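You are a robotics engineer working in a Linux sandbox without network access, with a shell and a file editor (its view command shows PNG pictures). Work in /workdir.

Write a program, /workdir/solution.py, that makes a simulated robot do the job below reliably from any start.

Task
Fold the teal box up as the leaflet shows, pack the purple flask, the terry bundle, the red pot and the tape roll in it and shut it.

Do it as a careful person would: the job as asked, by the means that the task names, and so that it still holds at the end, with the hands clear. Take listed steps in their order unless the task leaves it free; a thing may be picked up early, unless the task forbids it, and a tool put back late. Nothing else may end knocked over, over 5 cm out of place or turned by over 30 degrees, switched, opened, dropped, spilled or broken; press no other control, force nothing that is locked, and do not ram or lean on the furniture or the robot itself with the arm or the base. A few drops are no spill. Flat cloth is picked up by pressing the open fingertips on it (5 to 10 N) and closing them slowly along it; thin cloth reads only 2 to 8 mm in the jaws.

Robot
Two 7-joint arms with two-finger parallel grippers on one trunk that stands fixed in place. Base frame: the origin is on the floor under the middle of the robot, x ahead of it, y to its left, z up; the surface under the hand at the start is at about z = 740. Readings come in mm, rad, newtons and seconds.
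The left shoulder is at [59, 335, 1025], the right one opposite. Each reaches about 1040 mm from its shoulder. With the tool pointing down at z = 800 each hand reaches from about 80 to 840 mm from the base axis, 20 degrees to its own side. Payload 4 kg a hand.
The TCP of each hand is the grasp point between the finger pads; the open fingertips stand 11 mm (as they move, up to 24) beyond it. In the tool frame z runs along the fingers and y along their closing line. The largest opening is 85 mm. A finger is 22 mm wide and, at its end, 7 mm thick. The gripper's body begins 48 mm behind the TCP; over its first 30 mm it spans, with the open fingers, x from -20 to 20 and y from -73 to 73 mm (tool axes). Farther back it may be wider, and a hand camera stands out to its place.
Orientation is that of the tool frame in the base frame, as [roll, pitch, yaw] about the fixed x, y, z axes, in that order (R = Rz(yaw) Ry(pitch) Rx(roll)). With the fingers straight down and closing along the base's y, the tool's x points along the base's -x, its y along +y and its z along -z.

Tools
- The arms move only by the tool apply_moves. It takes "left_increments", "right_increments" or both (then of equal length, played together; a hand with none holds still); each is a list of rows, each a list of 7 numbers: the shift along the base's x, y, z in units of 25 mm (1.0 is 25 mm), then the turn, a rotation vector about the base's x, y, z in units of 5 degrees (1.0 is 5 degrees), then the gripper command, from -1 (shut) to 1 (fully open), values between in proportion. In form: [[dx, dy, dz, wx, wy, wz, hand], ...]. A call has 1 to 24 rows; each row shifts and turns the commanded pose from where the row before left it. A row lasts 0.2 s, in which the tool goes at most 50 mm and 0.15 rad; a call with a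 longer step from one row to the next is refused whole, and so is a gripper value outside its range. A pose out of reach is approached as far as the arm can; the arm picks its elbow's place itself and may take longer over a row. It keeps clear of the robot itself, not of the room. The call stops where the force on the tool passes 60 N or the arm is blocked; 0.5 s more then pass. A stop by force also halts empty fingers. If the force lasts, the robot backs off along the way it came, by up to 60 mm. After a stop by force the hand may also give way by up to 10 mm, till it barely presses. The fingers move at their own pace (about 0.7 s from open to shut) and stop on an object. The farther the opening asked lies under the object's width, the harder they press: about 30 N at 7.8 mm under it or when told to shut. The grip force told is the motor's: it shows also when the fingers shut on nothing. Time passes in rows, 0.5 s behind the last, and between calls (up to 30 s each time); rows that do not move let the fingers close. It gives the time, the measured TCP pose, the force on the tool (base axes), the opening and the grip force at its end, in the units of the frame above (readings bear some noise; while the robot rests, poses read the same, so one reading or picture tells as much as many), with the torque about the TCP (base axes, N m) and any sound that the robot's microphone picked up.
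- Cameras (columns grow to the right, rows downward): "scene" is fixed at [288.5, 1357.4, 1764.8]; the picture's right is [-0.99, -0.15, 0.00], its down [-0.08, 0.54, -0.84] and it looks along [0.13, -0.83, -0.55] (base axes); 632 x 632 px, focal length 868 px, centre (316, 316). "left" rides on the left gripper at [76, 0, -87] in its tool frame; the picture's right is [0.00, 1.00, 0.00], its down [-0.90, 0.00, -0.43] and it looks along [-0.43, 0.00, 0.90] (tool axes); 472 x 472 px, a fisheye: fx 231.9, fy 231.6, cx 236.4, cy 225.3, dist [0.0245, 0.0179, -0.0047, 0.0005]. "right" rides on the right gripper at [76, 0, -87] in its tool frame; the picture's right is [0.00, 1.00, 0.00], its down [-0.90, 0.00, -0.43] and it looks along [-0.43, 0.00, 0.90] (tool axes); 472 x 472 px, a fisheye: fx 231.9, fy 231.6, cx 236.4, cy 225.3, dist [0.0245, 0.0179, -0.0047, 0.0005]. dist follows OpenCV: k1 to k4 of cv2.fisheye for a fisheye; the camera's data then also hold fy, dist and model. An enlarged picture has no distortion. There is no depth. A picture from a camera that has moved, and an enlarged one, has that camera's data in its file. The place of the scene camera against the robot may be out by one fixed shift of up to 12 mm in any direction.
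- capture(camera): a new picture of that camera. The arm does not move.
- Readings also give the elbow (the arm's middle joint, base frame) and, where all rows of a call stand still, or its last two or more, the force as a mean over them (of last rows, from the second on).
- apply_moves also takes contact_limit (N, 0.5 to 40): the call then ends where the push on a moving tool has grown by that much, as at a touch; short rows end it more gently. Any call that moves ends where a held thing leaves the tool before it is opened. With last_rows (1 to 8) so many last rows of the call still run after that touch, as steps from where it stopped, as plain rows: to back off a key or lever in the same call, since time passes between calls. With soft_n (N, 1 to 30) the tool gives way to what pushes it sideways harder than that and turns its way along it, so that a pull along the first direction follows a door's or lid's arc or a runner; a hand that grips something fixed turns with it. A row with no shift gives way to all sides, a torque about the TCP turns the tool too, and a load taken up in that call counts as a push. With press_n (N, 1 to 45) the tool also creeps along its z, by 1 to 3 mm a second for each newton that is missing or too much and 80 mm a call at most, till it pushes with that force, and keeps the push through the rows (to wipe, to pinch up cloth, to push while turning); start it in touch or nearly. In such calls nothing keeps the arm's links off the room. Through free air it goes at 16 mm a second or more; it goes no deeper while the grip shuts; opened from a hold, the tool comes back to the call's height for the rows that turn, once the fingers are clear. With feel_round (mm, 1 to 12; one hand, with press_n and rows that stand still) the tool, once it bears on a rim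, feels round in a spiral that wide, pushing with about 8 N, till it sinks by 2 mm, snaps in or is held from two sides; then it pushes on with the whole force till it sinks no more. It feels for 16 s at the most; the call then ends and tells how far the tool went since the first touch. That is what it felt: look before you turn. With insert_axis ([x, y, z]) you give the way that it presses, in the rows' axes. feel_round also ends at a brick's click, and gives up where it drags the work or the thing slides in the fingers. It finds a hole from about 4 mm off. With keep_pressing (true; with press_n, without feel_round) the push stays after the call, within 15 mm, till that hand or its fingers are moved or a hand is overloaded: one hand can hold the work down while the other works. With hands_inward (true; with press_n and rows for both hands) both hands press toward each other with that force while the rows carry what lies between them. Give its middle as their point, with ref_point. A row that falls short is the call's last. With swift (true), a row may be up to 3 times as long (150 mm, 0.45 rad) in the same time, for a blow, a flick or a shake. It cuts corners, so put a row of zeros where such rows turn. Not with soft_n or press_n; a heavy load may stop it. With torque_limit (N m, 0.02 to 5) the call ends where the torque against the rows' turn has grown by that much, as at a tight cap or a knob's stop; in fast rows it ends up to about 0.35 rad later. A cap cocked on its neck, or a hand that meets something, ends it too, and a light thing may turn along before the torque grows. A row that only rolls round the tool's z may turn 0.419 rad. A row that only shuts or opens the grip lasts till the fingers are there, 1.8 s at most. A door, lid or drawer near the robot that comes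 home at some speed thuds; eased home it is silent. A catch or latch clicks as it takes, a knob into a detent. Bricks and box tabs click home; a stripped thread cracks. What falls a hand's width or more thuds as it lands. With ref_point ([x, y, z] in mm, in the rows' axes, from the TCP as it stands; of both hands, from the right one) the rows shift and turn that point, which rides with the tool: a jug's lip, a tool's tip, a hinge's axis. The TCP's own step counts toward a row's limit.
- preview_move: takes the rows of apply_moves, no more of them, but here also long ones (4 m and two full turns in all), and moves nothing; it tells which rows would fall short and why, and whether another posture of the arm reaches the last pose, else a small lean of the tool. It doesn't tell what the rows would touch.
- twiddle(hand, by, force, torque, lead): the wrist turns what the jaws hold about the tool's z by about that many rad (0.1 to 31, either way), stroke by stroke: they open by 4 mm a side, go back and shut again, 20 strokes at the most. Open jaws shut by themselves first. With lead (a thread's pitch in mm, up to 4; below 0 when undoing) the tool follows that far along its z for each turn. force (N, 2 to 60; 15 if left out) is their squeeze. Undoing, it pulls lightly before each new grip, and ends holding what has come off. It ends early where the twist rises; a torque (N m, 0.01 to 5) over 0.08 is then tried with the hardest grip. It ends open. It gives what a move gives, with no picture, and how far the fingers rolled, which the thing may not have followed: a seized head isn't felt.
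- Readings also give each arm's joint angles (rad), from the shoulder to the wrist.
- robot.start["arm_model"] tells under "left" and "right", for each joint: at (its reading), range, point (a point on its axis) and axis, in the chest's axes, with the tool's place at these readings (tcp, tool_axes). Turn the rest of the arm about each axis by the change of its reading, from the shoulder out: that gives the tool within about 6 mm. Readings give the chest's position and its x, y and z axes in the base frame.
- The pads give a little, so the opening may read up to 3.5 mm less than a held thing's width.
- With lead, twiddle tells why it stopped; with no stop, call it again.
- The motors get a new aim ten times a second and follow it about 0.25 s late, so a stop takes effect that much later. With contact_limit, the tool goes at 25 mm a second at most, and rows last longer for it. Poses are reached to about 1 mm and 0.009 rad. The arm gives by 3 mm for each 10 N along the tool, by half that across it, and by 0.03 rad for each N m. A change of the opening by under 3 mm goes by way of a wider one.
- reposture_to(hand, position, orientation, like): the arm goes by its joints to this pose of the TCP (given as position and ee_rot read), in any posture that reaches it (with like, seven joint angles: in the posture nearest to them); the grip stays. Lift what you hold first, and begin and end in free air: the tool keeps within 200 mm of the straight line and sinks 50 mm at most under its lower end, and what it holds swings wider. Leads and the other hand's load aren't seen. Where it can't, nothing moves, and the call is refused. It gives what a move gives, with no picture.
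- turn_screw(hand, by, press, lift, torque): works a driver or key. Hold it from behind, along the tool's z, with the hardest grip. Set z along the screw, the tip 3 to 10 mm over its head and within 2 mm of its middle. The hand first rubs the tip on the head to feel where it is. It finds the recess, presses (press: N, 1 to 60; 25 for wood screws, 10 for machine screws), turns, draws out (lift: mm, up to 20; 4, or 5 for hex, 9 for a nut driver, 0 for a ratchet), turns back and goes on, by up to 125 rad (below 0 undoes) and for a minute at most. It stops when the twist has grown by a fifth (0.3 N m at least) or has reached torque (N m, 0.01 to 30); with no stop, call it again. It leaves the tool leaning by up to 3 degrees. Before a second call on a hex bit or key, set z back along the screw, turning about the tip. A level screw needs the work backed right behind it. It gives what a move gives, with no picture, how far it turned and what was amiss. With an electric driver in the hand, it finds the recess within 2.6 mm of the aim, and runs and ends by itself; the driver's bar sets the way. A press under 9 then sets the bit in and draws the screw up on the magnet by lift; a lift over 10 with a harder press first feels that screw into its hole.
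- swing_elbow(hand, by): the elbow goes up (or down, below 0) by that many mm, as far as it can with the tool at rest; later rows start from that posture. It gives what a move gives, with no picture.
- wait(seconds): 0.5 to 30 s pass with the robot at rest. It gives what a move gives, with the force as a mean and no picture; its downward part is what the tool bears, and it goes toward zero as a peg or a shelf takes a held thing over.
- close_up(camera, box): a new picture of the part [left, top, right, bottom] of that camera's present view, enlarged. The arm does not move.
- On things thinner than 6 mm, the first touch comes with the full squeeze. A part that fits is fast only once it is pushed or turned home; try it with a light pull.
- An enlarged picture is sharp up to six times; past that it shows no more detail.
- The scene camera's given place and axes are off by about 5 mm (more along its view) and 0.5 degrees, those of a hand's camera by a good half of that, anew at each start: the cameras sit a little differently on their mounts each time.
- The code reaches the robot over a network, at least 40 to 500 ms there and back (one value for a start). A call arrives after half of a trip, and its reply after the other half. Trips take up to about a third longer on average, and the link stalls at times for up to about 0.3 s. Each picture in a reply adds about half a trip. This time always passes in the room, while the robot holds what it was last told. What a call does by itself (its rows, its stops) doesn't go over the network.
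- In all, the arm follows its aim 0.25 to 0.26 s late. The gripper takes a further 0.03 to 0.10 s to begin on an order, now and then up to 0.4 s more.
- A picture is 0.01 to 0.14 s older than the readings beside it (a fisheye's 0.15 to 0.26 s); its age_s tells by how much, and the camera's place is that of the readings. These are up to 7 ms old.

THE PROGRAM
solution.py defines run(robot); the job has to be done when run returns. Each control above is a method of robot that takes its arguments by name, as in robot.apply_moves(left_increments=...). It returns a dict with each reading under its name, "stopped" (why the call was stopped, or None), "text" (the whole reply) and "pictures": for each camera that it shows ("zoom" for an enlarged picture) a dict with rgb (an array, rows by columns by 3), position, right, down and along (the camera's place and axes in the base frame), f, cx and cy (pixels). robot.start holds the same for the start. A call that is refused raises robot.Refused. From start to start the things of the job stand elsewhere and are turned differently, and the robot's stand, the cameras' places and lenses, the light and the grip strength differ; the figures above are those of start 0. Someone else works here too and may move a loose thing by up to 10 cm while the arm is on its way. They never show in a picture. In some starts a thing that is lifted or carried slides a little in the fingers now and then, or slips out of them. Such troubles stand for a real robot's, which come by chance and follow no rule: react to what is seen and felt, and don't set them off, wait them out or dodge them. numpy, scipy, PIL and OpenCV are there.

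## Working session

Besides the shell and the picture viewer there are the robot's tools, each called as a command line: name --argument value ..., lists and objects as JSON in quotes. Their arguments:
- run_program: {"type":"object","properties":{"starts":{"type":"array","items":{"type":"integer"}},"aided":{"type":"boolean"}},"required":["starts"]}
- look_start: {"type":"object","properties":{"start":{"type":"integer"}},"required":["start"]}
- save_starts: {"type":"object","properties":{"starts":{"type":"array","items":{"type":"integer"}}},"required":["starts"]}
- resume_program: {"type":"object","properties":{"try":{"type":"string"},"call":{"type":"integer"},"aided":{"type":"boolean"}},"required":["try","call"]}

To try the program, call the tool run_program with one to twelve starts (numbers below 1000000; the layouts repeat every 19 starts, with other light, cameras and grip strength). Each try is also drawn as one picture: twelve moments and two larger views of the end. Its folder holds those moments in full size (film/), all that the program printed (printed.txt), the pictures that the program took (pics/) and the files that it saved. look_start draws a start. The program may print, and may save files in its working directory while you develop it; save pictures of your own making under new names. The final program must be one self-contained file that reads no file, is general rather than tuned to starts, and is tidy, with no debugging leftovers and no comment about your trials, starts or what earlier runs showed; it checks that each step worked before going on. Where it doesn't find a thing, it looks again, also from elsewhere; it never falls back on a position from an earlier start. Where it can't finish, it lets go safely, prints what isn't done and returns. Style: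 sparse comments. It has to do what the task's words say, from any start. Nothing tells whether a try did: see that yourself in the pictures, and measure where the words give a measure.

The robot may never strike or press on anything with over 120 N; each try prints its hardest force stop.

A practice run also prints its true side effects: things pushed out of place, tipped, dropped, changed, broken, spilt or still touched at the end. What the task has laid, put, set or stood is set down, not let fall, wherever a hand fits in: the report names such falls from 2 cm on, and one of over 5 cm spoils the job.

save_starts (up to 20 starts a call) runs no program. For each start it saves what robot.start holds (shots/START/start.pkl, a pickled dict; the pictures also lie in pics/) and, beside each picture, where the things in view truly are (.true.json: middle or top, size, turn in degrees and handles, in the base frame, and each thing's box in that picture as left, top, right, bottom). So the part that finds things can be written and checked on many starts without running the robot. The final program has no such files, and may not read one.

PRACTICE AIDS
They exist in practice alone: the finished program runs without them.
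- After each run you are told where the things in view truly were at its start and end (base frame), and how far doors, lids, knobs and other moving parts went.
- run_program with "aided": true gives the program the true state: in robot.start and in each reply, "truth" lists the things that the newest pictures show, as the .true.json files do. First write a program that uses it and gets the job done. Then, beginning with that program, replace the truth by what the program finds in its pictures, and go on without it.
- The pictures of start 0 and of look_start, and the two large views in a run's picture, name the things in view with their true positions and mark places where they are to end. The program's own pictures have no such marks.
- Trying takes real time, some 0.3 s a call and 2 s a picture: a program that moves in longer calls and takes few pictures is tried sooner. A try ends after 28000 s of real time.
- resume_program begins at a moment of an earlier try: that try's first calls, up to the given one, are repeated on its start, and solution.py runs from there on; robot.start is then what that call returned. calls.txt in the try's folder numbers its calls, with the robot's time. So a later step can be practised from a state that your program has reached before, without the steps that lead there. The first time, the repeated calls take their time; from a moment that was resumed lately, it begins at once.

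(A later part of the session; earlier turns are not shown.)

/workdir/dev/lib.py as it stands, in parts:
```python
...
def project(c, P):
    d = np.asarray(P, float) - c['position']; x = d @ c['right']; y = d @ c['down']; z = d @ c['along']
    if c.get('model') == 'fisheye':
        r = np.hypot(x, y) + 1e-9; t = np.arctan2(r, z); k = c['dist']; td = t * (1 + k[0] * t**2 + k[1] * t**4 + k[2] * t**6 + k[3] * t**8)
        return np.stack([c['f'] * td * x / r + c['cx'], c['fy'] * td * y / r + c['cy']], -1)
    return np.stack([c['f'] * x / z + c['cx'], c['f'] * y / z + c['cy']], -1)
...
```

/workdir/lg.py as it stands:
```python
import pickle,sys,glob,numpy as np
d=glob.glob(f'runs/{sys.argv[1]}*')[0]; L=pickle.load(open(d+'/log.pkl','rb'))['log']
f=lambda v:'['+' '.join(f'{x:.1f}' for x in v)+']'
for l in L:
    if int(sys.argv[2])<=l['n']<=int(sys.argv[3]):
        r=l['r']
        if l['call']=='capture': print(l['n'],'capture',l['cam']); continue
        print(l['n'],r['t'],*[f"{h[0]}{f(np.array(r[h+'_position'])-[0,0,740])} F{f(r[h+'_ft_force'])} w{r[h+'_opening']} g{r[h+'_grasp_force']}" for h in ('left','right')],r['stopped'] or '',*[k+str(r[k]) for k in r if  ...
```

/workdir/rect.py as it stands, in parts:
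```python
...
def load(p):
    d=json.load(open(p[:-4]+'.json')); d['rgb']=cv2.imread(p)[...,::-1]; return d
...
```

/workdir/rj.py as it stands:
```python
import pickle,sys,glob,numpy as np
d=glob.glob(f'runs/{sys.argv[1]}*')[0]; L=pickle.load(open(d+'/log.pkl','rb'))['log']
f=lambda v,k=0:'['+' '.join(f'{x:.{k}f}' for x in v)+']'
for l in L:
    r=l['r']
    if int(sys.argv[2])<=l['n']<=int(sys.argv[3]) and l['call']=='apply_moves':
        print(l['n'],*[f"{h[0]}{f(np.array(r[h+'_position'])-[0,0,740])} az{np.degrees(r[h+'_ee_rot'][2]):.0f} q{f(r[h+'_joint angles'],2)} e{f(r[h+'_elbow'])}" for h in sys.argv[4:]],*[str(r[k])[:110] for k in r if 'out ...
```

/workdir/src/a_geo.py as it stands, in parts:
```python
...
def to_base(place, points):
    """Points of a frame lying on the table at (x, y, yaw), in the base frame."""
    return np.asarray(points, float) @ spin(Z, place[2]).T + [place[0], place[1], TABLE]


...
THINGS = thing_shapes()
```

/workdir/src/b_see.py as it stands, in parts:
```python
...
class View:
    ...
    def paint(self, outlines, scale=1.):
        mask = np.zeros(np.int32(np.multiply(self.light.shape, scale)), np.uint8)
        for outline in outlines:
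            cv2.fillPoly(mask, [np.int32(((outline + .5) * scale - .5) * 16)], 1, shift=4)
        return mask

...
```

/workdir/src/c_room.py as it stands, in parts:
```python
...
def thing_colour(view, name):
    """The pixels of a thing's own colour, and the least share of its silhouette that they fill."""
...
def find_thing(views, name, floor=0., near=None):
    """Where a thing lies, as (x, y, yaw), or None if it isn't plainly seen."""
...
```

```bash
cd /workdir; python3 - <<'E'
import pickle,numpy as np,os
for s in sorted(map(int,os.listdir('shots'))):
    S=pickle.load(open(f'/workdir/shots/{s}/start.pkl','rb'))
    for h in ('left','right'):
        q=np.array(S[h+'_joint angles'])
        if np.abs(q-[-.3,.4,-.7,1.6,.3,1.3,2.6]).max()>1.3: print(s,h,np.round(S[h+'_position']).astype(int),q.round(1),end=' | ')
E
echo; python3 lg.py 042_start28 143 176 | cut -c1-150; python3 rj.py 042_start28 150 154 left right; python3 rj.py 042_start22 172 176 left right; sed -n '748,753p;973,976p' runs/042_start28/solution.py
```

```text
4 left [ 468  277 1022] [ 2.4 -0.8  1.4  1.6  0.8  1.6  2.2] | 10 left [ 484  419 1070] [ 0.2  0.3  0.6  1.4 -0.2  1.4 -2.7] | 11 left [506 334 983] [ 0.6  0.5  0.9  1.6 -0.4  1.2 -2.8] | 13 left [ 500  378 1072] [ 0.6  0.4  1.   1.4 -0.4  1.5 -2.7] | 17 left [ 450  456 1066] [ 0.4  0.3  1.1  1.5 -0.3  1.4 -2.5] | 105 left [ 470  415 1062] [ 0.6  0.4  1.1  1.5 -0.4  1.5 -2.6] | 112 left [ 486  384 1034] [ 0.4  0.4  0.8  1.6 -0.3  1.3 -2.7] | 116 left [561 411 976] [ 0.3  0.6  0.8  1.4 -0.4  1.3 -2.6] | 
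143 capture left
144 355.7 l[506.5 -13.2 67.1] F[1.2 0.5 -0.5] w70.2 g0.1 r[454.3 -141.9 28.5] F[0.5 -0.6 37.1] w0.1 g27.7 
145 358.1 l[507.3 -55.6 65.6] F[-0.5 2.5 1.0] w50.3 g0.7 r[454.2 -141.9 28.5] F[1.0 0.7 35.8] w0.1 g27.9 
146 360.5 l[509.2 -63.8 60.5] F[-6.8 4.6 30.5] w34.2 g5.6 r[454.2 -142.0 28.5] F[1.8 0.7 34.6] w0.1 g27.1 
147 362.0 l[509.2 -60.5 61.1] F[-7.2 4.3 35.5] w24.8 g5.6 r[454.3 -142.0 28.5] F[1.2 0.0 34.9] w0.1 g27.4 
148 364.7 l[510.0 -50.9 62.7] F[-2.6 3.6 10.1] w6.0 g38.4 r[454.2 -142.1 28.2] F[1.9 0.2 35.3] w0.1 g27.6 
149 366.0 l[510.0 -50.9 62.9] F[-3.5 1.9 -5.3] w6.0 g37.6 r[454.3 -142.1 28.2] F[2.0 -1.2 34.7] w0.1 g27.8 
150 367.5 l[511.2 -51.4 63.3] F[-0.2 0.3 0.2] w6.0 g37.8 r[454.8 -142.2 43.4] F[-0.5 0.0 -0.3] w0.1 g30.2 
151 369.0 l[511.1 -51.4 63.4] F[1.1 0.3 -1.7] w6.0 g37.9 r[455.0 -143.3 123.9] F[0.0 -0.3 0.1] w0.1 g30.8 
152 371.2 l[512.6 -47.4 63.2] F[-1.3 6.9 1.2] w6.0 g38.0 r[399.5 -53.8 124.7] F[1.2 -6.7 0.7] w0.1 g27.8 
153 372.6 l[514.0 -46.3 62.7] F[1.5 7.5 -0.6] w6.3 g38.0 r[399.7 -52.0 95.4] F[-1.4 -6.3 19.2] w0.1 g27.4 
154 374.6 l[514.6 -45.1 63.1] F[1.6 3.3 0.8] w5.7 g37.8 r[400.6 -51.9 95.2] F[-0.1 -1.1 4.8] w0.1 g27.5 stopped in row 6 (right hand): the force on th
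155 376.4 l[514.4 -46.1 62.4] F[-1.0 -0.9 -0.4] w20.4 g1.0 r[400.2 -51.8 94.6] F[0.4 -0.6 -0.5] w0.1 g30.6 
156 378.0 l[514.0 -48.5 153.7] F[-0.4 0.4 -0.3] w20.4 g1.7 r[400.2 -51.8 94.7] F[1.2 0.2 -0.8] w0.1 g30.5 
157 379.2 l[514.2 -48.2 153.5] F[0.5 -1.0 -0.3] w20.4 g1.2 r[400.5 -51.8 108.2] F[-0.3 0.0 0.2] w0.1 g30.7 
158 380.4 l[514.3 -48.2 153.5] F[0.3 -0.8 -0.3] w20.4 g0.9 r[400.1 -51.7 154.1] F[0.1 0.1 0.4] w0.1 g30.8 
159 381.8 l[514.3 -48.2 153.6] F[-0.1 0.0 -0.3] w20.4 g1.1 r[400.2 -51.6 153.6] F[-0.4 -0.5 -0.4] w0.1 g30.8 
160 387.5 l[454.4 95.7 185.0] F[-2.3 -0.3 0.1] w5.8 g37.0 r[454.2 -426.0 193.2] F[-0.3 -0.8 0.9] w0.1 g30.7 
161 388.8 l[454.7 96.4 184.4] F[-0.3 -0.2 -0.6] w5.8 g36.6 r[454.2 -426.0 193.2] F[-0.3 0.3 0.3] w0.1 g30.5 
162 392.4 l[454.6 96.2 184.5] F[-0.8 0.2 -0.1] w5.8 g36.9 r[454.2 -141.9 32.3] F[0.6 -0.8 -0.2] w0.1 g30.6 
163 394.6 l[454.3 96.4 184.6] F[-0.8 0.2 -1.2] w5.8 g36.9 r[453.1 -143.0 26.1] F[1.6 -1.3 32.3] w0.1 g30.8 
164 396.5 l[457.1 -16.1 164.1] F[-1.8 13.9 2.6] w5.8 g38.0 r[453.4 -144.3 26.1] F[1.3 -3.6 28.5] w0.1 g29.9 
165 397.8 l[457.0 -16.5 163.7] F[-2.1 14.9 3.3] w5.8 g37.5 r[453.4 -144.5 26.1] F[1.0 -3.5 28.8] w0.1 g30.1 
166 capture left
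167 399.8 l[457.1 -16.6 163.7] F[-1.2 14.2 3.8] w5.8 g37.8 r[453.4 -144.5 26.1] F[1.4 -4.5 27.5] w0.1 g30.4 
168 capture right
169 402.8 l[456.9 -15.0 163.8] F[0.6 0.5 -0.1] w20.6 g0.6 r[453.1 -142.9 26.1] F[1.8 -0.8 32.1] w0.1 g30.6 
170 404.2 l[457.1 -15.2 163.5] F[0.3 -0.9 1.6] w19.6 g0.2 r[452.2 -142.6 40.3] F[-0.1 -0.8 0.4] w0.1 g30.3 
171 405.9 l[457.2 -15.2 163.5] F[-0.6 0.3 0.0] w19.6 g0.0 r[452.1 -143.7 151.0] F[-0.5 -0.4 0.3] w0.1 g30.9 
172 407.3 l[457.2 -15.2 163.6] F[-0.8 -0.9 0.5] w19.6 g0.0 r[452.2 -143.6 150.7] F[-0.2 0.1 0.1] w0.1 g30.8 
173 410.3 l[454.6 94.9 184.2] F[-0.9 0.5 0.0] w0.0 g30.6 r[456.1 -425.7 194.8] F[-0.3 -0.3 1.0] w0.1 g30.1 
174 414.2 l[454.5 94.8 184.2] F[-0.7 -0.5 0.0] w0.0 g31.0 r[459.9 -139.7 73.3] F[-1.3 -0.9 5.1] w0.1 g30.1 stopped in row 14 (right hand): the force o
175 415.6 l[454.6 94.7 184.0] F[0.0 0.7 -0.3] w0.0 g30.8 r[458.1 -138.8 148.3] F[0.4 0.5 -0.4] w0.1 g30.3 
176 417.0 l[454.6 94.7 184.1] F[0.1 0.8 -0.3] w0.0 g30.3 r[458.1 -138.7 148.5] F[-0.4 -0.3 -1.0] w0.1 g30.0 
150 l[511 -51 63] az-1 q[0.63 0.98 -0.05 1.09 -0.04 1.18 -0.63] e[343 128 1257] r[455 -142 43] az-91 q[0.02 0.71 -0.12 2.04 -0.93 0.52 -0.85] e[331 -329 1347]
151 l[511 -51 63] az-1 q[0.63 0.98 -0.05 1.09 -0.04 1.18 -0.63] e[343 128 1257] r[455 -143 124] az-91 q[0.09 0.52 -0.01 1.99 -0.78 0.73 -1.07] e[267 -317 1391]
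152 l[513 -47 63] az-2 q[0.63 0.97 -0.06 1.11 -0.04 1.17 -0.60] e[344 132 1262] r[400 -54 125] az-91 q[1.20 0.49 0.57 1.98 -0.20 0.59 -2.14] e[138 -147 1394]
153 l[514 -46 63] az-2 q[0.63 0.97 -0.05 1.11 -0.04 1.17 -0.61] e[348 130 1259] r[400 -52 95] az-91 q[1.16 0.54 0.52 2.02 -0.26 0.49 -2.10] e[154 -132 1384]
154 l[515 -45 63] az-2 q[0.63 0.97 -0.05 1.10 -0.03 1.17 -0.61] e[347 129 1262] r[401 -52 95] az-91 q[1.14 0.53 0.50 2.03 -0.28 0.46 -2.08] e[157 -133 1386]
172 l[524 -142 40] az1 q[0.80 1.20 0.18 0.67 -0.26 1.39 -0.68] e[340 52 1174] r[474 -235 28] az-89 q[-0.28 0.78 -0.22 1.97 -0.66 0.56 -0.84] e[342 -419 1321]
173 l[524 -141 40] az1 q[0.80 1.20 0.18 0.68 -0.26 1.39 -0.67] e[337 54 1179] r[474 -237 43] az-89 q[-0.26 0.74 -0.19 1.96 -0.65 0.61 -0.89] e[332 -408 1334]
174 l[524 -142 40] az1 q[0.80 1.20 0.18 0.68 -0.26 1.39 -0.67] e[337 54 1179] r[473 -238 121] az-89 q[-0.23 0.56 -0.14 1.92 -0.58 0.81 -1.02] e[276 -388 1384]
175 l[524 -142 40] az1 q[0.80 1.20 0.18 0.68 -0.26 1.39 -0.67] e[339 54 1177] r[415 -149 125] az-90 q[0.80 0.37 0.32 2.13 -0.03 0.47 -2.05] e[174 -223 1416]
176 l[524 -142 40] az1 q[0.80 1.20 0.18 0.68 -0.26 1.39 -0.67] e[339 55 1176] r[415 -150 86] az-89 q[0.76 0.46 0.28 2.18 -0.07 0.33 -2.02] e[200 -201 1400]
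        if self.holding.get(hand) is spot:
            return
        self.move(**{hand: [raised(spot, 110), raised(spot, spot[2] + 5)]})
        self.holding[hand] = spot
        self.move(**{hand: [spot, np.r_[spot[:7], self.bearable(hand, force * np.r_[bias, -1])]]}, step=5, still=2)
        if self.arms.force(hand)[2] < 10:
        self.withdraw('right', z=100)
        self.move(right=[aside_wall, raised(spot, 100)])
        self.hold('right', spot, force=force)
        for w in (5, 9, 14):
```

```bash
cd /workdir; cat > t12.py <<'E'
from replay import *
from t7 import true_place
ims=[]
for l in load('042_start25'):
    if l['n'] in (343,349,358):
        v=l['view'](); T=l['truth']; spot=np.array(T['red pot']['centre'],float); col,share=thing_colour(v,'red pot')
        print(l['n'],spot,find_thing([v],'red pot'),find_thing([v],'red pot',3,spot))
        m=v.paint([cv2.convexHull(v.project(to_base((*spot[:2],0),THINGS['red pot'][3][0]+3*Z)).astype(np.float32))[:,0]])>0
        print(col[m].mean(),(v.table|v.teal)[m].mean(),np.percentile(v.red[m],[10,50,90]),np.percentile(v.yellow[m],[10,50,90]))
        ims.append(v.picture['rgb'][...,::-1]); 
        if l['n']==343: ims.append(np.uint8(np.dstack([v.teal,v.table,col])*255))
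cv2.imwrite('pics/m.png',np.hstack(ims[:3]))
E
python3 t12.py; python3 lg.py 042_start25 344 352 | cut -c1-70
```

```text
343 [ 374. -165.  755.] None None
0.0 0.0 [-0.16774487 -0.16406846 -0.00375819] [-0.23742056 -0.23431396 -0.18224764]
349 [ 374. -165.  755.] [ 370. -164.  -11.] [ 372. -165.  -12.]
0.1534110993283846 0.019441498762813716 [-0.16738486 -0.12893367  0.31681294] [-0.23477936 -0.19820118 -0.11888142]
358 [ 374. -165.  755.] [ 375.5 -162.     7. ] [ 374. -164.   16.]
0.2588066139468009 0.039899352983465135 [-0.16372471 -0.0336926   0.61467104] [-0.21216335 -0.17494416 -0.07986414]
344 849.9 l[402.0 -77.2 161.4] F[0.4 -1.3 -0.5] w84.4 g0.0 r[440.4 -50
345 851.4 l[402.1 -77.2 161.5] F[-0.2 -0.4 -0.6] w84.4 g0.0 r[440.4 -5
346 852.8 l[402.1 -77.2 161.5] F[-0.4 0.0 0.2] w84.4 g0.1 r[440.4 -507
347 856.5 l[372.7 -163.6 91.4] F[-0.1 0.1 0.1] w67.3 g0.0 r[440.4 -508
348 858.0 l[372.8 -163.7 91.6] F[-0.5 0.3 0.5] w67.3 g0.0 r[440.4 -508
349 capture left
350 860.1 l[371.0 -163.6 75.6] F[-0.1 -0.1 1.1] w67.3 g0.0 r[440.4 -50
351 862.0 l[372.3 -164.5 66.4] F[0.5 0.4 0.9] w67.3 g0.1 r[440.4 -507.
352 863.6 l[370.0 -164.0 61.8] F[-0.2 -0.3 1.5] w81.6 g0.6 r[440.4 -50
```

View /workdir/pics/m.png

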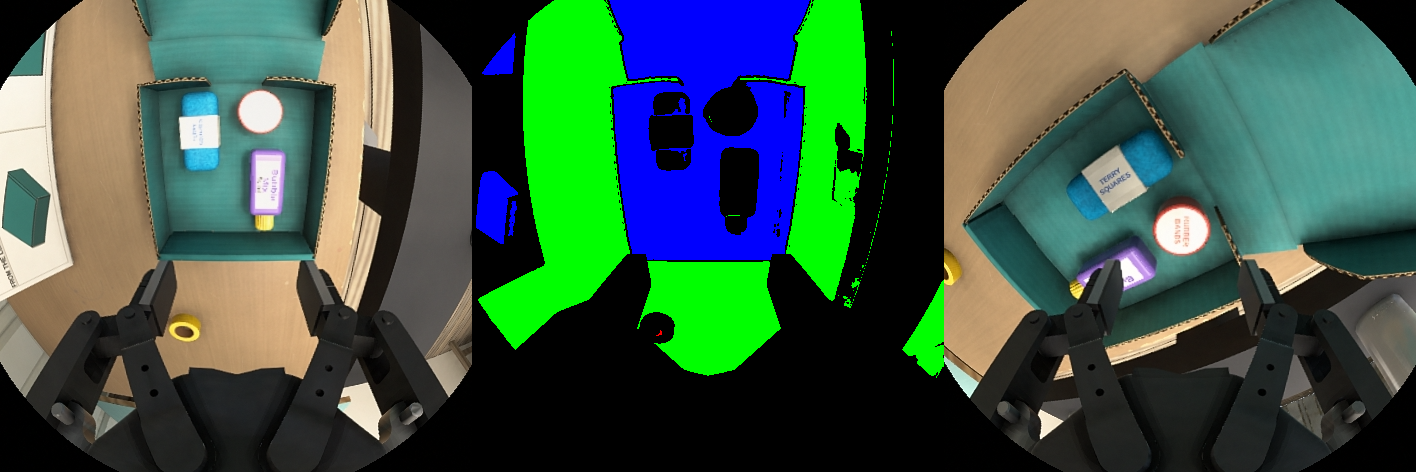

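```bash
cd /workdir; ls; wc -l src/*; cat mk.py ed.py
```

```text
__pycache__
dev
ed.py
fitc.py
flat.pkl
geo.py
kin.py
last.sh
lg.py
mk.py
mk.sh
mont.py
pics
rect.py
replay.py
rj.py
runs
shots
solution.py
src
start0
t10.py
t11.py
t12.py
t2.py
t3.py
t4.py
t5.py
t6.py
t7.py
t8.py
t9.py
t_flat.py
  110 src/a_geo.py
  190 src/b_see.py
   83 src/c_room.py
  141 src/d_arms.py
  111 src/e_plan.py
  595 src/f_job.py
   26 src/g_run.py
 1256 total
"""mk.py [from=RUN:title] [last=title] [tries=n] [exp=file]"""
import sys,glob,pickle,base64,zlib,py_compile
o=dict(a.split('=',1) for a in sys.argv[1:]); src=''.join(open(f).read() for f in sorted(glob.glob('/workdir/src/[a-f]_*.py')))
state='';first='';n=0
if 'from' in o:
    run,key=o['from'].split(':'); d=glob.glob(f'/workdir/runs/{run}*')[0]; M=pickle.load(open(d+'/log.pkl','rb'))['marks']
    first=[k for k in M if key in k][0]; n,st=M[first]; state=base64.b64encode(zlib.compress(st)).decode(); print('resume',d.split('/')[-1],n,first)
src+=f"N0={n}; STATE={state!r}; FIRST={o.get('first',first)!r}; LAST={o.get('last','')!r}; TRIES={o.get('tries',2)}; TRACE={o.get('trace','')!r}; TSTEP={o.get('tstep','')!r}\n"+open('/workdir/dev/tail.py').read()
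if 'exp' in o: src+=open(o['exp']).read()
open('/workdir/solution.py','w').write(src); py_compile.compile('/workdir/solution.py',doraise=True)
def edit(p,*pairs):
    s=open('/workdir/'+p).read()
    for a,b in pairs:
        assert s.count(a)==1,(a,s.count(a)); s=s.replace(a,b)
    open('/workdir/'+p,'w').write(s)
```

```bash
cd /workdir; cat src/a_geo.py src/b_see.py
```

```text
"""Fold the teal mailer box, pack four things in it and shut it.

Lengths are in mm and angles in degrees. The box frame has u across the blank
(away from the robot), v toward the front wall and z up from the table.
"""
import re
from itertools import product

import cv2
import numpy as np
from scipy.optimize import least_squares
from scipy.spatial.transform import Rotation

TABLE = 740.
Z = np.array([0., 0., 1.])
HANDS = ('left', 'right')


class Trouble(Exception):
    """A step did not go as it should."""


def ray(angle):
    return np.array([np.cos(np.radians(angle)), np.sin(np.radians(angle))])


def spin(axis, angle):
    return cv2.Rodrigues(np.asarray(axis, float) * np.radians(angle))[0]


def to_base(place, points):
    """Points of a frame lying on the table at (x, y, yaw), in the base frame."""
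    return np.asarray(points, float) @ spin(Z, place[2]).T + [place[0], place[1], TABLE]


def from_base(place, points):
    return (np.asarray(points, float) - [place[0], place[1], TABLE]) @ spin(Z, place[2])


def along(corners, step):
    """Points round a closed outline, at most `step` apart."""
    corners = np.array(corners, float)
    return np.vstack([np.linspace(a, b, int(np.linalg.norm(b - a) // step) + 1, endpoint=False)
                      for a, b in zip(corners, np.roll(corners, -1, 0))])


def tip_length(w):
    """How far the fingertips stand beyond the TCP at this opening."""
    return np.sqrt(57.5 ** 2 - (w / 2 - 5.7) ** 2) - 33


def blank_panels():
    """name: (parent, point on the hinge, direction away from it, outline), as the blank lies flat."""
    def both(half):
        return half + [(-u, v) for u, v in half[::-1]]

    panels = {
        'base': (None, (0, 0), (0, 1), both([(84, -89), (84, 89)])),
        'front': ('base', (0, 89), (0, 1), both([(84, 89), (84, 140.3)])),
        'top': ('front', (0, 140.3), (0, 1), both([(80.5, 140.3), (80.5, 147)])),
        'inner': ('top', (0, 147), (0, 1), both([(80.5, 147), (78, 195), (62, 195), (60, 198), (32, 198), (30, 195)])),
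        'back': ('base', (0, -89), (0, -1), both([(84, -140), (84, -89)])),
        'lid': ('back', (0, -140), (0, -1), both([(79.5, -308), (79.5, -140)])),
        'flap': ('lid', (0, -308), (0, -1), both([(63, -351), (75, -308)])),
    }
    wing = [(79.5, -146.5), (86.5, -147.5), (96.5, -154.5), (109.5, -171.5), (122, -192), (122, -285), (79.5, -302)]
    ear = [(86.5, 86), (133.2, 86), (133.2, 126), (123, 145), (86.5, 145)]
    for su in (-1, 1):
        side = [(84, -86), (135, -86), (135, 86), (84, 86)]
        panels['side', su] = ('base', (84 * su, 0), (su, 0), np.multiply(side, (su, 1)))
        panels['wing', su] = ('lid', (79.5 * su, 0), (su, 0), np.multiply(wing, (su, 1)))
        for sv in (-1, 1):
            panels['ear', su, sv] = (('side', su), (0, 86 * sv), (0, sv), np.multiply(ear, (su, sv)))
    return {name: (parent, np.r_[hinge, 1.5], np.r_[out, 0.], np.insert(along(outline, 7), 2, 1.5, axis=1))
            for name, (parent, hinge, out, outline) in panels.items()}


PANELS = blank_panels()


def panel_frames(place, folds):
    frames = {None: (spin(Z, place[2]), np.array([place[0], place[1], TABLE]))}
    for name, (parent, hinge, out, _) in PANELS.items():
        turn, shift = frames[parent]
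        fold = spin((out[1], -out[0], 0), folds.get(name, 0.))
        frames[name] = (turn @ fold, shift + turn @ (hinge - fold @ hinge))
    return frames


def thing_shapes():
    """name: (length, width, height, convex parts), with the origin under the place to grip."""
    def block(x0, x1, half, z0, z1, bevel):
        return np.array([(x + sx * bevel * (k != 0), sy * (half - bevel * (k != 1)), z + sz * bevel * (k != 2))
                         for x, sx in ((x0, 1), (x1, -1)) for sy in (-1, 1) for z, sz in ((z0, 1), (z1, -1))
                         for k in range(3)])

    def drum(radius, height):
        return np.array([(*radius * ray(a), z) for a in range(0, 360, 20) for z in (0, height)])

    return {
        'purple flask': (88, 36, 26, [block(-36, 34, 18, 0, 26, 3), block(34, 52, 10, 3, 23, 3)]),
        'terry bundle': (80, 36, 28, [block(-40, 40, 18, 0, 28, 6)]),
        'red pot': (43, 43, 24, [drum(21.5, 24)]),
        'tape roll': (50, 50, 19, [drum(25, 19)]),
    }


THINGS = thing_shapes()


# ---------------------------------------------------------------- seeing

def chroma(rgb):
    logs = np.log(rgb + 6)
    return logs[..., 0] - logs[..., 1], logs[..., 1] - logs[..., 2]


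class Camera:
    """What is learnt about a hand's camera: the error of its mount and the colour it gives the table."""

    def __init__(self, picture):
        self.error = np.zeros(6)
        rgb = cv2.blur(picture['rgb'].astype(np.float32), (5, 5))
        red, yellow = chroma(rgb)
        wood = (red + yellow > .25) & (yellow < .6) & (red > 0) & (rgb[..., 1] > 45)
        self.wood = np.median(red[wood]), np.median(yellow[wood])


class View:
    """A hand camera's picture, with its colours measured against the table's."""

    def __init__(self, camera, picture, opening):
        self.error, self.picture = camera.error, picture
        self.axes = np.array([picture[k] for k in ('right', 'down', 'along')], float)
        rgb = cv2.GaussianBlur(picture['rgb'].astype(np.float32), (0, 0), .7)
        self.light = rgb.mean(2)
        self.red, self.yellow = np.array(chroma(rgb)) - np.reshape(camera.wood, (2, 1, 1))
        self.light[self.fingers(opening)] = 0
        self.teal = (self.red < -.55) & (self.yellow > -.4) & (self.light > 15)
        self.table = (np.hypot(self.red, self.yellow) < .14) & (self.light > 22)
        # Zero on wood and on dark things alike, so that half its height marks the card's edge.
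        self.card = rgb[..., 1] - rgb[..., 0] * np.exp(-camera.wood[0])
        self.votes = cv2.resize(self.teal.astype(np.float32) - self.table, None, fx=.5, fy=.5,
                                interpolation=cv2.INTER_AREA)

    @property
    def eye(self):
        return self.picture['position'] + self.error[:3] @ self.axes

    def project(self, points):
        c = self.picture
        d = (points - self.eye) @ self.axes.T @ spin(self.error[3:], 1)
        r = np.hypot(d[..., 0], d[..., 1]) + 1e-9
        t = np.minimum(np.arctan2(r, d[..., 2]), 1.6)
        t = t * np.polyval([*c['dist'][::-1], 1], t * t)
        return d[..., :2] * (t / r)[..., None] * (c['f'], c['fy']) + (c['cx'] - .5, c['cy'] - .5)

    @staticmethod
    def sample(image, pixels):
        pixels = pixels.astype(np.float32)
        return cv2.remap(image.astype(np.float32), pixels[..., 0], pixels[..., 1], cv2.INTER_LINEAR)

    def paint(self, outlines, scale=1.):
        mask = np.zeros(np.int32(np.multiply(self.light.shape, scale)), np.uint8)
        for outline in outlines:
            cv2.fillPoly(mask, [np.int32(((outline + .5) * scale - .5) * 16)], 1, shift=4)
        return mask

    def fingers(self, opening):
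        """The pixels that the camera's own gripper covers."""
        y, z = opening / 2, tip_length(opening)
        finger = [(9, y, z - 3), (9, y + 7, z - 3), (9, y + 14, z - 40), (9, y, z - 40)]
        links = [(14, y, z - 48), (8, y + 14, z - 38), (8, y + 26, z - 48), (8, 68, -72), (20, 68, -85), (38, 0, -78), (20, 0, -64)]
        mount = np.array([(0, 1, 0), (-.9, 0, -.43), (-.43, 0, .9)]).T @ self.axes
        outlines = []
        for part, side in product((finger, links), (-1, 1)):
            points = np.vstack([along(part, 10) * (face, side, 1) for face in (-1, 1)]) - (76, 0, -87)
            outlines.append(cv2.convexHull(np.float32(self.project(self.eye + points @ mount)))[:, 0])
        return cv2.dilate(self.paint(outlines), np.ones((7, 7))) > 0

    def faces(self, frames):
        """The outline of the face that each panel turns to the camera, flat and in the picture."""
        flat, placed = {}, []
        for name, (_, hinge, _, outline) in PANELS.items():
            turn, shift = frames[name]
            flat[name] = outline + 1.5 * Z * np.sign((self.eye - turn @ hinge - shift) @ turn[:, 2])
            placed.append(flat[name] @ turn.T + shift)
        ends = np.cumsum([len(p) for p in placed])[:-1]
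        return flat, np.split(self.project(np.vstack(placed)), ends)

    def agreement(self, frames):
        """Teal less wood inside the box's silhouette."""
        return float((self.paint(self.faces(frames)[1], .5) * self.votes).sum())

    def rim(self, points):
        """How plainly a brown cut edge runs through these points, with teal on both sides of it."""
        line = self.project(points)
        run = line[-1] - line[0]
        across = line[:, None] + np.arange(-8, 9)[:, None] * run[::-1] * (1, -1) / np.linalg.norm(run)
        red = self.sample(self.red, across).mean(0)
        return red[7:10].max() - max(red[:4].mean(), red[-4:].mean())

    def edges(self, frames, reach):
        """Where the silhouette is found along its normals: (panel, points, pixels, normals)."""
        flat, outlines = self.faces(frames)
        mask = self.paint(outlines)
        steps = np.arange(-reach - 3, reach + 7.1, .5)
        found = []
        for (name, points), line in zip(flat.items(), outlines):
            ahead = np.roll(line, -1, 0)
            middle, run = (line + ahead) / 2, ahead - line
            normal = run[:, ::-1] * (1, -1) / (np.linalg.norm(run, axis=1)[:, None] + 1e-9)
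            normal *= np.sign(cv2.contourArea(line.astype(np.float32), True))
            clear = self.sample(mask, middle[:, None] + normal[:, None] * np.array([[2.5], [6.]])).max(1) < .1
            across = middle[:, None] + normal[:, None] * steps[:, None]
            teal, table, card = (self.sample(image, across) for image in (self.teal, self.table, self.card))
            hits = []
            for i in np.flatnonzero(clear):
                ends = [k for k in np.flatnonzero((teal[i, :-1] > .5) & (teal[i, 1:] <= .5))
                        if 6 <= k < len(steps) - 14 and teal[i, k - 6:k].min() > .5
                        and table[i, k + 4:k + 14].mean() > .5]
                if ends:
                    k = min(ends, key=lambda k: abs(steps[k]))
                    level = card[i, k - 6:k + 7] / card[i, k - 6:k - 3].mean()
                    offset = steps[k - 6] - .25 + .5 * np.clip(2 * level - .5, 0, 1).sum()
                    hits.append((i, offset))
            if hits:
                i, offset = np.array(hits).T
                i = i.astype(int)
                found.append((name, (points + np.roll(points, -1, 0))[i] / 2,
                              middle[i] + normal[i] * offset[:, None], normal[i]))
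        return found


def climb(score, start, step, rounds=4):
    """Pattern search for the highest score, halving the steps each round."""
    best, top = np.array(start, float), score(start)
    moves = np.vstack([np.diag(step), -np.diag(step)])
    for _ in range(rounds):
        for _ in range(12):
            scores = [score(best + m) for m in moves]
            if max(scores) <= top:
                break
            best, top = best + moves[np.argmax(scores)], max(scores)
        moves = moves / 2
    return best, top


def search_box(views, folds, round_about, span):
    def score(place):
        frames = panel_frames(place, folds)
        return sum(view.agreement(frames) for view in views)

    grid = np.stack(np.meshgrid(*(np.linspace(-s, s, 5) for s in span)), -1).reshape(-1, 3) + round_about
    seeds = sorted(grid, key=score)[-3:]
    return max((climb(score, seed, (24, 24, 8)) for seed in seeds), key=lambda found: found[1])[0]


def fit_box(views, place, folds, loose=(), errors=()):
    """Fit the box's place, its `loose` folds and the camera `errors` (in place) to the silhouettes.

    Returns the place, the folds, the place's standard deviations and the number of edge points that agree.
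    """
    def unpack(x):
        for error, value in zip(errors, x[3 + len(loose):].reshape(-1, 6)):
            error[:] = value
        return panel_frames(x[:3], {**folds, **dict(zip(loose, x[3:]))})

    def misses(x, edges):
        frames = unpack(x)
        out = [np.zeros(0)]
        for view, found in zip(views, edges):
            if found:
                points = np.vstack([p @ frames[name][0].T + frames[name][1] for name, p, _, _ in found])
                pixels, normals = (np.vstack([f[k] for f in found]) for k in (2, 3))
                out.append(((view.project(points) - pixels) * normals).sum(1))
        return np.concatenate(out)

    prior = np.r_[place, [folds.get(name, 0.) for name in loose], np.zeros(6 * len(errors))]
    slack = np.r_[10, 10, 5, [8] * len(loose), [2, 2, 2, .25, .25, .25] * len(errors)]
    x = np.r_[prior[:3 + len(loose)], np.ravel(errors)]
    for reach in (12, 7, 4, 3, 3):
        edges = [view.edges(unpack(x), reach) for view in views]
        weight = 1 / np.hypot(1, misses(x, edges) * 5 / reach)
        fit = least_squares(lambda x: np.r_[misses(x, edges) * weight, (x - prior) / slack], x, max_nfev=4)
        x = fit.x
    spread = np.sqrt(np.diag(np.linalg.inv(fit.jac.T @ fit.jac))[:3])
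    return x[:3], {**folds, **dict(zip(loose, x[3:]))}, spread, int((abs(misses(x, edges)) < 1.2).sum())




def ear_angle(view, place, folds, su, sv):
    """The angle of an ear that stands over the blank, or 0 if its rim isn't seen there."""
    def plainness(angle):
        turn, shift = panel_frames(place, {**folds, ('ear', su, sv): angle})['ear', su, sv]
        return view.rim(np.linspace((133.2 * su, 102 * sv, 1.5), (133.2 * su, 126 * sv, 1.5), 24) @ turn.T + shift)

    angle = max(range(30, 140, 4), key=plainness)
    return float(angle) if plainness(angle) > .25 else 0.
```

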